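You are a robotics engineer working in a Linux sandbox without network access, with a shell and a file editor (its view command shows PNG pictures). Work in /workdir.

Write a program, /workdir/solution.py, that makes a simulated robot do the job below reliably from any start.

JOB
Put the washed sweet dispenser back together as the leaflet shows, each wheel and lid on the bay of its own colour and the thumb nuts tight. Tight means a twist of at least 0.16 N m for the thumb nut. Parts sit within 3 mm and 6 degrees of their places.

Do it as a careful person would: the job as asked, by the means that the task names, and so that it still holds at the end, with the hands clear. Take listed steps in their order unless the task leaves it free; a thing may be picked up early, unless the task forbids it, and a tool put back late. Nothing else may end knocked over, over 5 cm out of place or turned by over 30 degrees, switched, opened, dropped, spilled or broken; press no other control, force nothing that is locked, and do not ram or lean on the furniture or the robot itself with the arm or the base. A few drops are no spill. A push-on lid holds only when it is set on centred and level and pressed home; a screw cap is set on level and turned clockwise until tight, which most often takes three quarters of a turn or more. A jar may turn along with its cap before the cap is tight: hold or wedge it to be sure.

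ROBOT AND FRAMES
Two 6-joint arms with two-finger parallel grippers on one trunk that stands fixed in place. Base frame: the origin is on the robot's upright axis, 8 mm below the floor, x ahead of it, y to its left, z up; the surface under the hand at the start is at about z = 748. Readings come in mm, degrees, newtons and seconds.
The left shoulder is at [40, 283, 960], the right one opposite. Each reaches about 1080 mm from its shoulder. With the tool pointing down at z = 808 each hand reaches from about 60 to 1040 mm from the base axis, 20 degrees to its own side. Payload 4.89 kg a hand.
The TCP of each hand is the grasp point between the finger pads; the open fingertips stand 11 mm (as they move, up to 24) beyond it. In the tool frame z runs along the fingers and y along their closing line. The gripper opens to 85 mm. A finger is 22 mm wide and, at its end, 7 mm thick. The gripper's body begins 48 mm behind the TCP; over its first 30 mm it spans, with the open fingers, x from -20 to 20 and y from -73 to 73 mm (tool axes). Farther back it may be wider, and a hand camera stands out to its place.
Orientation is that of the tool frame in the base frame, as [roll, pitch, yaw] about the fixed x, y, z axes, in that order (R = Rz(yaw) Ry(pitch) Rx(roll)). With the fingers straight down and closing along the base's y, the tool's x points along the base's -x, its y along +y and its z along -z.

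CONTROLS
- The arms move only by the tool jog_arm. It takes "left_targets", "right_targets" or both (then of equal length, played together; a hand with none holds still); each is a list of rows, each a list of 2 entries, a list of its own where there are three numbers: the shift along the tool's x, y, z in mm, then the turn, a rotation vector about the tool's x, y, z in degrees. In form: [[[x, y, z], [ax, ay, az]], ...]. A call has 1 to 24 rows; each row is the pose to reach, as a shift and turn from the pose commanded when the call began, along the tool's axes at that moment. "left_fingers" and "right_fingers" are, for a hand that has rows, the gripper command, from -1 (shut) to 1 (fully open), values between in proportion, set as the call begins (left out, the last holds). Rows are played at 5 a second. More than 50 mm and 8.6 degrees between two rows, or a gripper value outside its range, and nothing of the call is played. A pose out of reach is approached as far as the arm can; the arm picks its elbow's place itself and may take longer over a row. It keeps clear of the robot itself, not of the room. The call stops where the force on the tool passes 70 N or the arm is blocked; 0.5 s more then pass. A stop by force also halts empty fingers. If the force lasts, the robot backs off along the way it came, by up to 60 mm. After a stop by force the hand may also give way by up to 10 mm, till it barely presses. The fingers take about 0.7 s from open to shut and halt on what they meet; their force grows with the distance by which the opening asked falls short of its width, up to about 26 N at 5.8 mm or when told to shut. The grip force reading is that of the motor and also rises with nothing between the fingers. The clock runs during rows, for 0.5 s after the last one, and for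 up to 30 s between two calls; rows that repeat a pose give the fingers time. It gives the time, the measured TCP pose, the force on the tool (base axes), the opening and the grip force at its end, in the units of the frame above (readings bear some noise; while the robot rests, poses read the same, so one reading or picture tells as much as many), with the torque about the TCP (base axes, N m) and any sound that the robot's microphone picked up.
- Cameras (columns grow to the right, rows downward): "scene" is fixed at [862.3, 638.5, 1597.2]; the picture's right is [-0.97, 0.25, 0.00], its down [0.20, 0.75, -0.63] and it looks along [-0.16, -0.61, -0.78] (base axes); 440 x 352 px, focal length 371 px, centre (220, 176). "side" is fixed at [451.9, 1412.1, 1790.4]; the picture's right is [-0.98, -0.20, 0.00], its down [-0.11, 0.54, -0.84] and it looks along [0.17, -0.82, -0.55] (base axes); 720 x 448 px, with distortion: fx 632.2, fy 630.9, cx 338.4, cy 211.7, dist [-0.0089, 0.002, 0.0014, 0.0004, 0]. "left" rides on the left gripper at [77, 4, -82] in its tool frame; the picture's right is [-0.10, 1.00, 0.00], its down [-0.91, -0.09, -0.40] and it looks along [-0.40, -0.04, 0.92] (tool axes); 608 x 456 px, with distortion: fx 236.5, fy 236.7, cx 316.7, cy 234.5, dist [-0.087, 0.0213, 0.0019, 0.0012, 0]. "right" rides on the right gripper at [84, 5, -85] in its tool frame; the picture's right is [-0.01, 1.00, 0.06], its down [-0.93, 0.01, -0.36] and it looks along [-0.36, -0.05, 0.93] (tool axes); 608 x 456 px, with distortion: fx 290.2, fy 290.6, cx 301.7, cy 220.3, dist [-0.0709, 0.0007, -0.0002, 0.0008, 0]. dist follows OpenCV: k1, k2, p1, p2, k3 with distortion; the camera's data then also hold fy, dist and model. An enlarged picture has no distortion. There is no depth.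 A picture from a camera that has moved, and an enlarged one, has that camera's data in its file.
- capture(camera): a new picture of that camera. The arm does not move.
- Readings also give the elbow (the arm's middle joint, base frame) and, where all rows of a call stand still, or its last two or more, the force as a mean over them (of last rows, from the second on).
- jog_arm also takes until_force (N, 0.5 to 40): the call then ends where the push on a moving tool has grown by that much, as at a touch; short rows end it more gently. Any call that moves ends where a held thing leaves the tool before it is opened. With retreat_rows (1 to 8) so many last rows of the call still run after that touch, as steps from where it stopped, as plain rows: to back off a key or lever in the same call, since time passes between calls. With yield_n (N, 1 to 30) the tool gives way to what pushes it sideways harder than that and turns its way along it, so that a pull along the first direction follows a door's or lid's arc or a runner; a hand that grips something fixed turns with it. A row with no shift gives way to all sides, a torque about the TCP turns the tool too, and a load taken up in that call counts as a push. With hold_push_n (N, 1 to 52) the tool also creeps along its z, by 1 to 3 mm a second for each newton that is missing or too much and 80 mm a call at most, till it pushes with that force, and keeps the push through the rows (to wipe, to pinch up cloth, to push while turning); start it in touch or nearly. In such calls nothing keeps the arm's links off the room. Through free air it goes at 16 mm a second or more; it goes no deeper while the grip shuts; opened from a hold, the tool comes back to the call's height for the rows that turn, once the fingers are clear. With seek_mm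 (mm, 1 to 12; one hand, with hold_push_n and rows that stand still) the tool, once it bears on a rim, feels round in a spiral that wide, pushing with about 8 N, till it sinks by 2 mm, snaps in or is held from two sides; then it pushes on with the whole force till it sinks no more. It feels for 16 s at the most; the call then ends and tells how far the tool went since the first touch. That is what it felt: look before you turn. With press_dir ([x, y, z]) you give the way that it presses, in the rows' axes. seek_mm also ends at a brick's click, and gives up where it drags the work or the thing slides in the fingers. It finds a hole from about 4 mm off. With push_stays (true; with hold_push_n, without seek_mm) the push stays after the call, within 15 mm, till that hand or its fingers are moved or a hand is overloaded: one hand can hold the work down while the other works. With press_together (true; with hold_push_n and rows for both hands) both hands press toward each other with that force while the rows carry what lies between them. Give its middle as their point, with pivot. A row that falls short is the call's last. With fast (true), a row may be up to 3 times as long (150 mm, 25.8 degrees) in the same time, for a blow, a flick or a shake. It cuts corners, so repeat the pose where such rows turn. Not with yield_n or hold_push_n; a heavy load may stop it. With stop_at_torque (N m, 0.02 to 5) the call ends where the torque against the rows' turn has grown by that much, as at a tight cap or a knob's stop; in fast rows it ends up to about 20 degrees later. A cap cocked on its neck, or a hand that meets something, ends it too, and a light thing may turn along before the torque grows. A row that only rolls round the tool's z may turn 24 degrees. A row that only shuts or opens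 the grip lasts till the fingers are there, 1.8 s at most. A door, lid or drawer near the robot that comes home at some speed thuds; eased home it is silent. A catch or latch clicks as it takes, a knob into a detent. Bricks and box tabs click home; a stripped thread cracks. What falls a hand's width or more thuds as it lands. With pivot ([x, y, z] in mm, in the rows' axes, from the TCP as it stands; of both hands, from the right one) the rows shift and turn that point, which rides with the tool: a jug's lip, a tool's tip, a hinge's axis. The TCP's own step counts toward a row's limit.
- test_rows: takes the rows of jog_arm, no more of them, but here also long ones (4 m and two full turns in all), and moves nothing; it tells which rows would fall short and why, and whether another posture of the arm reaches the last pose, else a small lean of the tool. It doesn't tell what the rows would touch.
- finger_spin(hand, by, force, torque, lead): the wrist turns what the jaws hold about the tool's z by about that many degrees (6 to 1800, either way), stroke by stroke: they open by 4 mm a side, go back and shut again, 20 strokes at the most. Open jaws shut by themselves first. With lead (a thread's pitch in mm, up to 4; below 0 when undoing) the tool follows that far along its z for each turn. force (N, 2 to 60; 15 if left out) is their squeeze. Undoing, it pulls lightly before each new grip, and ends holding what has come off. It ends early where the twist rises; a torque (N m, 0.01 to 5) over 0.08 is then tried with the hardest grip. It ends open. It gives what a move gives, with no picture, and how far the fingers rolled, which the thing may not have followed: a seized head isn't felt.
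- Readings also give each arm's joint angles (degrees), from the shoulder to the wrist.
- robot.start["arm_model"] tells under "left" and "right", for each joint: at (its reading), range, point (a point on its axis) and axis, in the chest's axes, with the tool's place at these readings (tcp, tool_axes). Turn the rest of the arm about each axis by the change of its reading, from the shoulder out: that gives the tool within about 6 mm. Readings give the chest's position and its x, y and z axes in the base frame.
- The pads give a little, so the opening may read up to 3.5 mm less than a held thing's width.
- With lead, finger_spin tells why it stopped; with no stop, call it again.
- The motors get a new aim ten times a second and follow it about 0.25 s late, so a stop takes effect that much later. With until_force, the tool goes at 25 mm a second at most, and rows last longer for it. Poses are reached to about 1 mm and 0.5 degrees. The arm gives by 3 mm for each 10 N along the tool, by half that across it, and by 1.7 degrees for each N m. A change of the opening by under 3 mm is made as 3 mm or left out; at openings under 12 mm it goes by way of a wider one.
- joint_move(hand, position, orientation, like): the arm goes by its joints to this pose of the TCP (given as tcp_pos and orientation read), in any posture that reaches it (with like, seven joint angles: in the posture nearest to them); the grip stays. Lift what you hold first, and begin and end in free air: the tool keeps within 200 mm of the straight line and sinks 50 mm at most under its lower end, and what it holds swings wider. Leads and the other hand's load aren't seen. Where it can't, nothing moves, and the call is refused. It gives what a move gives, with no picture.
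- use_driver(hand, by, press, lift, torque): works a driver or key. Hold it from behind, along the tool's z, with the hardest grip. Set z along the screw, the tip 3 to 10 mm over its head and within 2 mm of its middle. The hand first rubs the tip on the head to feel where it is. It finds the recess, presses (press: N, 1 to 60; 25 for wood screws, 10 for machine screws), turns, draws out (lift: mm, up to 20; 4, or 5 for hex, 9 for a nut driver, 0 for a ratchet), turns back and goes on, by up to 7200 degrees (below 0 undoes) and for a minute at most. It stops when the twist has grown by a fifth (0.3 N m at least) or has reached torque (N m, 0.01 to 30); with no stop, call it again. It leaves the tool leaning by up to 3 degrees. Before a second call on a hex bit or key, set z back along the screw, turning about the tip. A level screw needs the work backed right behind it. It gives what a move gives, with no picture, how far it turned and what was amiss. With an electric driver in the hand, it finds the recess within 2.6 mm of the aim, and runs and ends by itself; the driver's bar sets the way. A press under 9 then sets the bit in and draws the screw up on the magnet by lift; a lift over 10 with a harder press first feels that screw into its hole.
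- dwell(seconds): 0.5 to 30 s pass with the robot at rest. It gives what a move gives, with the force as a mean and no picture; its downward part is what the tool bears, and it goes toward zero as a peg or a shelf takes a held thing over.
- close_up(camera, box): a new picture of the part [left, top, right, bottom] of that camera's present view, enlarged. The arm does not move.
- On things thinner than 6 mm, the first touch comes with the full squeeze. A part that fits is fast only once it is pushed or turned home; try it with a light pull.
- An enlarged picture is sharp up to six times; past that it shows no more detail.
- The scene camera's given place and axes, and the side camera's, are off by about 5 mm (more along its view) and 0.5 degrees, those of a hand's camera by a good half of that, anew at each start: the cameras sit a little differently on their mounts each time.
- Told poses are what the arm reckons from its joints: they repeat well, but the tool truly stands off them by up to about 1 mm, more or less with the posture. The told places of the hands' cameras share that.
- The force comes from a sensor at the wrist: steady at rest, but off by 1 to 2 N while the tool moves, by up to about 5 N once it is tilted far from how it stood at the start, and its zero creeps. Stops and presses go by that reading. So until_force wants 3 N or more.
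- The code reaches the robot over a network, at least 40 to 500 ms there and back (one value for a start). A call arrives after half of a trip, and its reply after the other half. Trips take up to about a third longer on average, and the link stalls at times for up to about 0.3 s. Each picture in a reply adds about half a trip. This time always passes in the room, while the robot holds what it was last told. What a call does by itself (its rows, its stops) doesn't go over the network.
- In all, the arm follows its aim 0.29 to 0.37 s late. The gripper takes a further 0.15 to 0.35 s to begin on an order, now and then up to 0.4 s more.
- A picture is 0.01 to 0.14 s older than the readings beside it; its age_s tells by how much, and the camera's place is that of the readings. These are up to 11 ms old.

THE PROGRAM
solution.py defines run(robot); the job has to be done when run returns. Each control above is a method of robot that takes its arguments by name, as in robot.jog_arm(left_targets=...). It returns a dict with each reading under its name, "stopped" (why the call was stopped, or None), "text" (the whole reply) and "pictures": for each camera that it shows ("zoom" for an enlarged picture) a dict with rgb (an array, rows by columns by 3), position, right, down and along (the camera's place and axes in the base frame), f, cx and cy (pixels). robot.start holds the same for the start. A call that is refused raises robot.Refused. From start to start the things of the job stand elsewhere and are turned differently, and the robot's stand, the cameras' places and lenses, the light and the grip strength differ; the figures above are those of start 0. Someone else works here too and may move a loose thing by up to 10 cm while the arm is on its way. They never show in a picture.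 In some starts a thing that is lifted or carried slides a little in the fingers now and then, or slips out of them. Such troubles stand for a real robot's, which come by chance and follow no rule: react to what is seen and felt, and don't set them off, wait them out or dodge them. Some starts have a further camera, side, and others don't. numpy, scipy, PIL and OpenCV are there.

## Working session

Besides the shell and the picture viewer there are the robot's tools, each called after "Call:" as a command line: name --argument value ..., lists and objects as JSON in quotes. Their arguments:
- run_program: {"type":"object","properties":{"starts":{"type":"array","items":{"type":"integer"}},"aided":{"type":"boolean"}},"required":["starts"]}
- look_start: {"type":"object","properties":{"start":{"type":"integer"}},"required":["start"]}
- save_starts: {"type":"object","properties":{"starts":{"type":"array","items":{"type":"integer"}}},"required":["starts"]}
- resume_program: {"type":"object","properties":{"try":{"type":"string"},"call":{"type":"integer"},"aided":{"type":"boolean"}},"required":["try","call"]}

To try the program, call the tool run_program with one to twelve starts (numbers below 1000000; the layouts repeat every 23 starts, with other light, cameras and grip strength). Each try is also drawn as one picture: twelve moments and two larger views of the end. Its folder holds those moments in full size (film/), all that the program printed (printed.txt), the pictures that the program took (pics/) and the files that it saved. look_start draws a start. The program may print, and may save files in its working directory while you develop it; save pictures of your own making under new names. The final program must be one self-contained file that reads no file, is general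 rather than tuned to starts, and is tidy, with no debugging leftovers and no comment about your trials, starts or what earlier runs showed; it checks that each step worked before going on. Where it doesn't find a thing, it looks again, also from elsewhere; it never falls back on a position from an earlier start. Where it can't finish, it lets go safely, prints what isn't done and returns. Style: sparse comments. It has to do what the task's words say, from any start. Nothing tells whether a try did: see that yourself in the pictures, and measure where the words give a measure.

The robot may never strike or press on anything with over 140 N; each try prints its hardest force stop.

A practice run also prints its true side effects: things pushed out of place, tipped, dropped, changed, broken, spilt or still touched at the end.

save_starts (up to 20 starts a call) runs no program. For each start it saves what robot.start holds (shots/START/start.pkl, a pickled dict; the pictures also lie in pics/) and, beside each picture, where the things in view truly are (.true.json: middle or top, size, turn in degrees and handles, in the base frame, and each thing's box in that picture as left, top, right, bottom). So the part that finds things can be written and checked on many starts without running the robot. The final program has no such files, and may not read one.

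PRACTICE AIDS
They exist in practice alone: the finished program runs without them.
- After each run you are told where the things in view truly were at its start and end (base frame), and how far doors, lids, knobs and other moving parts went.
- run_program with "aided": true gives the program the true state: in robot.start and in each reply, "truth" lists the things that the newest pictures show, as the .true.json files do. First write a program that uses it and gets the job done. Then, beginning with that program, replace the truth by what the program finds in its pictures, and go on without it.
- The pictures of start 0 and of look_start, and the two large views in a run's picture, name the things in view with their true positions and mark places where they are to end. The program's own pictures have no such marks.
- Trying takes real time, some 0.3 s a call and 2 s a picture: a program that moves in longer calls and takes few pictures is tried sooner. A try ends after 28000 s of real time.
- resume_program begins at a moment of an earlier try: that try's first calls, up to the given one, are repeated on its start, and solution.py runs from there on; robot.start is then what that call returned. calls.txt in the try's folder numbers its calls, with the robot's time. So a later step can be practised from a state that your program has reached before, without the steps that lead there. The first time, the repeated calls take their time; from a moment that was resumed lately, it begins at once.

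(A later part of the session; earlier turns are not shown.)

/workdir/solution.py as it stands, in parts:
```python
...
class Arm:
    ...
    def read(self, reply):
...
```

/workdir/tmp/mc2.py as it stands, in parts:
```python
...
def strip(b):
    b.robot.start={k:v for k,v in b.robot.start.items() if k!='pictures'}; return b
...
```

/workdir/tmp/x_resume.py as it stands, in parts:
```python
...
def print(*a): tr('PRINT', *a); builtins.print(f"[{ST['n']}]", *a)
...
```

```bash
cd /workdir; ls runs/049_start231/film | tail -4; python3 - <<'EOF'
import glob, cv2, numpy as np
runs = ['046_start191','046_start194','046_start200','046_start203','046_start213','046_start228'] + [f'049_start{n}' for n in (209,210,192,196,199,204,206,231)]
ims=[]
for r in runs:
    fs=sorted(glob.glob(f'runs/{r}/film/*'))
    fs=[f for f in fs if cv2.imread(f) is not None]
    im=cv2.imread(fs[11]); im=cv2.resize(im,(440,352),interpolation=cv2.INTER_AREA)
    cv2.putText(im,r[9:],(5,22),0,.7,(0,255,255),2); ims.append(im)
    print(r, open(f'runs/{r}/printed.txt').read().strip().split('\n')[-1][:110])
while len(ims)%4: ims.append(0*ims[0])
cv2.imwrite('ends_046_049.png',np.vstack([np.hstack(ims[i:i+4]) for i in range(0,len(ims),4)]))
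EOF
cmp solution.py tmp/solution_045.py && cmp solution.py runs/049_start231/solution.py && echo identical; grep -nE "open\(|pickle|truth|imwrite|np\.load|np\.save|^import|^from|print\(" solution.py; grep -niE "#.*(start |trial|run |tried|debug|todo)" solution.py
```

```text
08_837s.png
09_979s.png
10_1277s.png
11_1522s.png
046_start191 The dispenser is assembled.
046_start194 The dispenser is assembled.
046_start200 The dispenser is assembled.
046_start203 The dispenser is assembled.
046_start213 The dispenser is assembled.
046_start228 Not done: hopper of the red bay, lid of the red bay, lid of the yellow bay, lid of the green bay, nut of the r
049_start209 The dispenser is assembled.
049_start210 The dispenser is assembled.
049_start192 The dispenser is assembled.
049_start196 The dispenser is assembled.
049_start199 The dispenser is assembled.
049_start204 The dispenser is assembled.
049_start206 The dispenser is assembled.
049_start231 The dispenser is assembled.
identical
6:import heapq
7:from contextlib import suppress
8:from copy import copy
9:from dataclasses import dataclass, replace
10:from functools import cached_property, lru_cache
11:from itertools import combinations, permutations, product
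13:import cv2
14:import numpy as np
15:from scipy.optimize import least_squares
16:from scipy.spatial.transform import Rotation
659:            print(f"The {self.side} arm has touched something and will keep farther off.")
1359:    def in_the_open(self, points):
1368:        return np.all(clear, 0) & self.in_the_open(points)
1414:        spots = spots[self.in_the_open(spots)]
2182:    print("Not done: " + ", ".join(undone) + "." if undone else "The dispenser is assembled.")
2195:            print(f"Setback: {trouble}.")
```

View /workdir/ends_046_049.png

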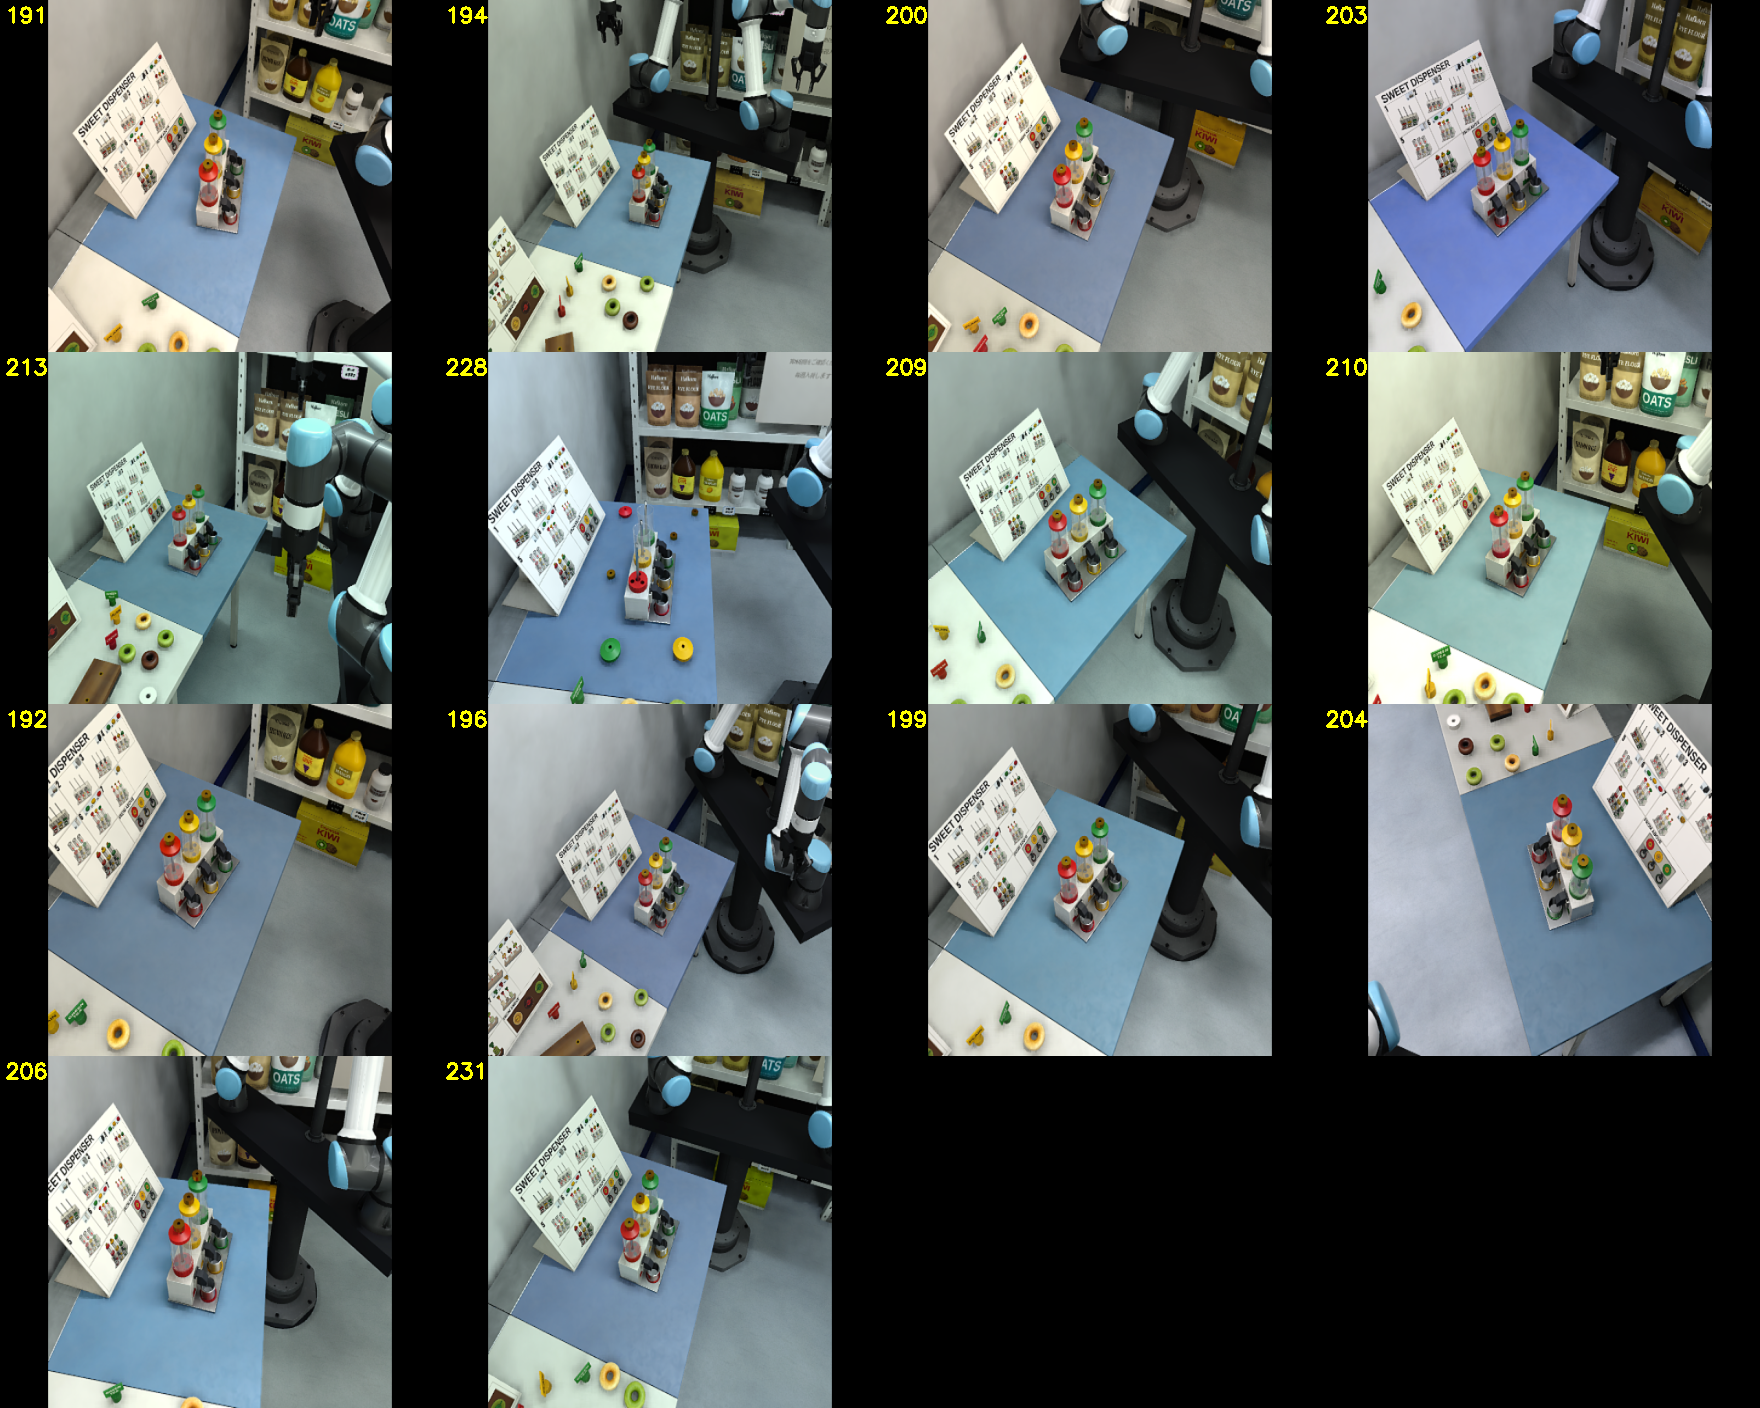

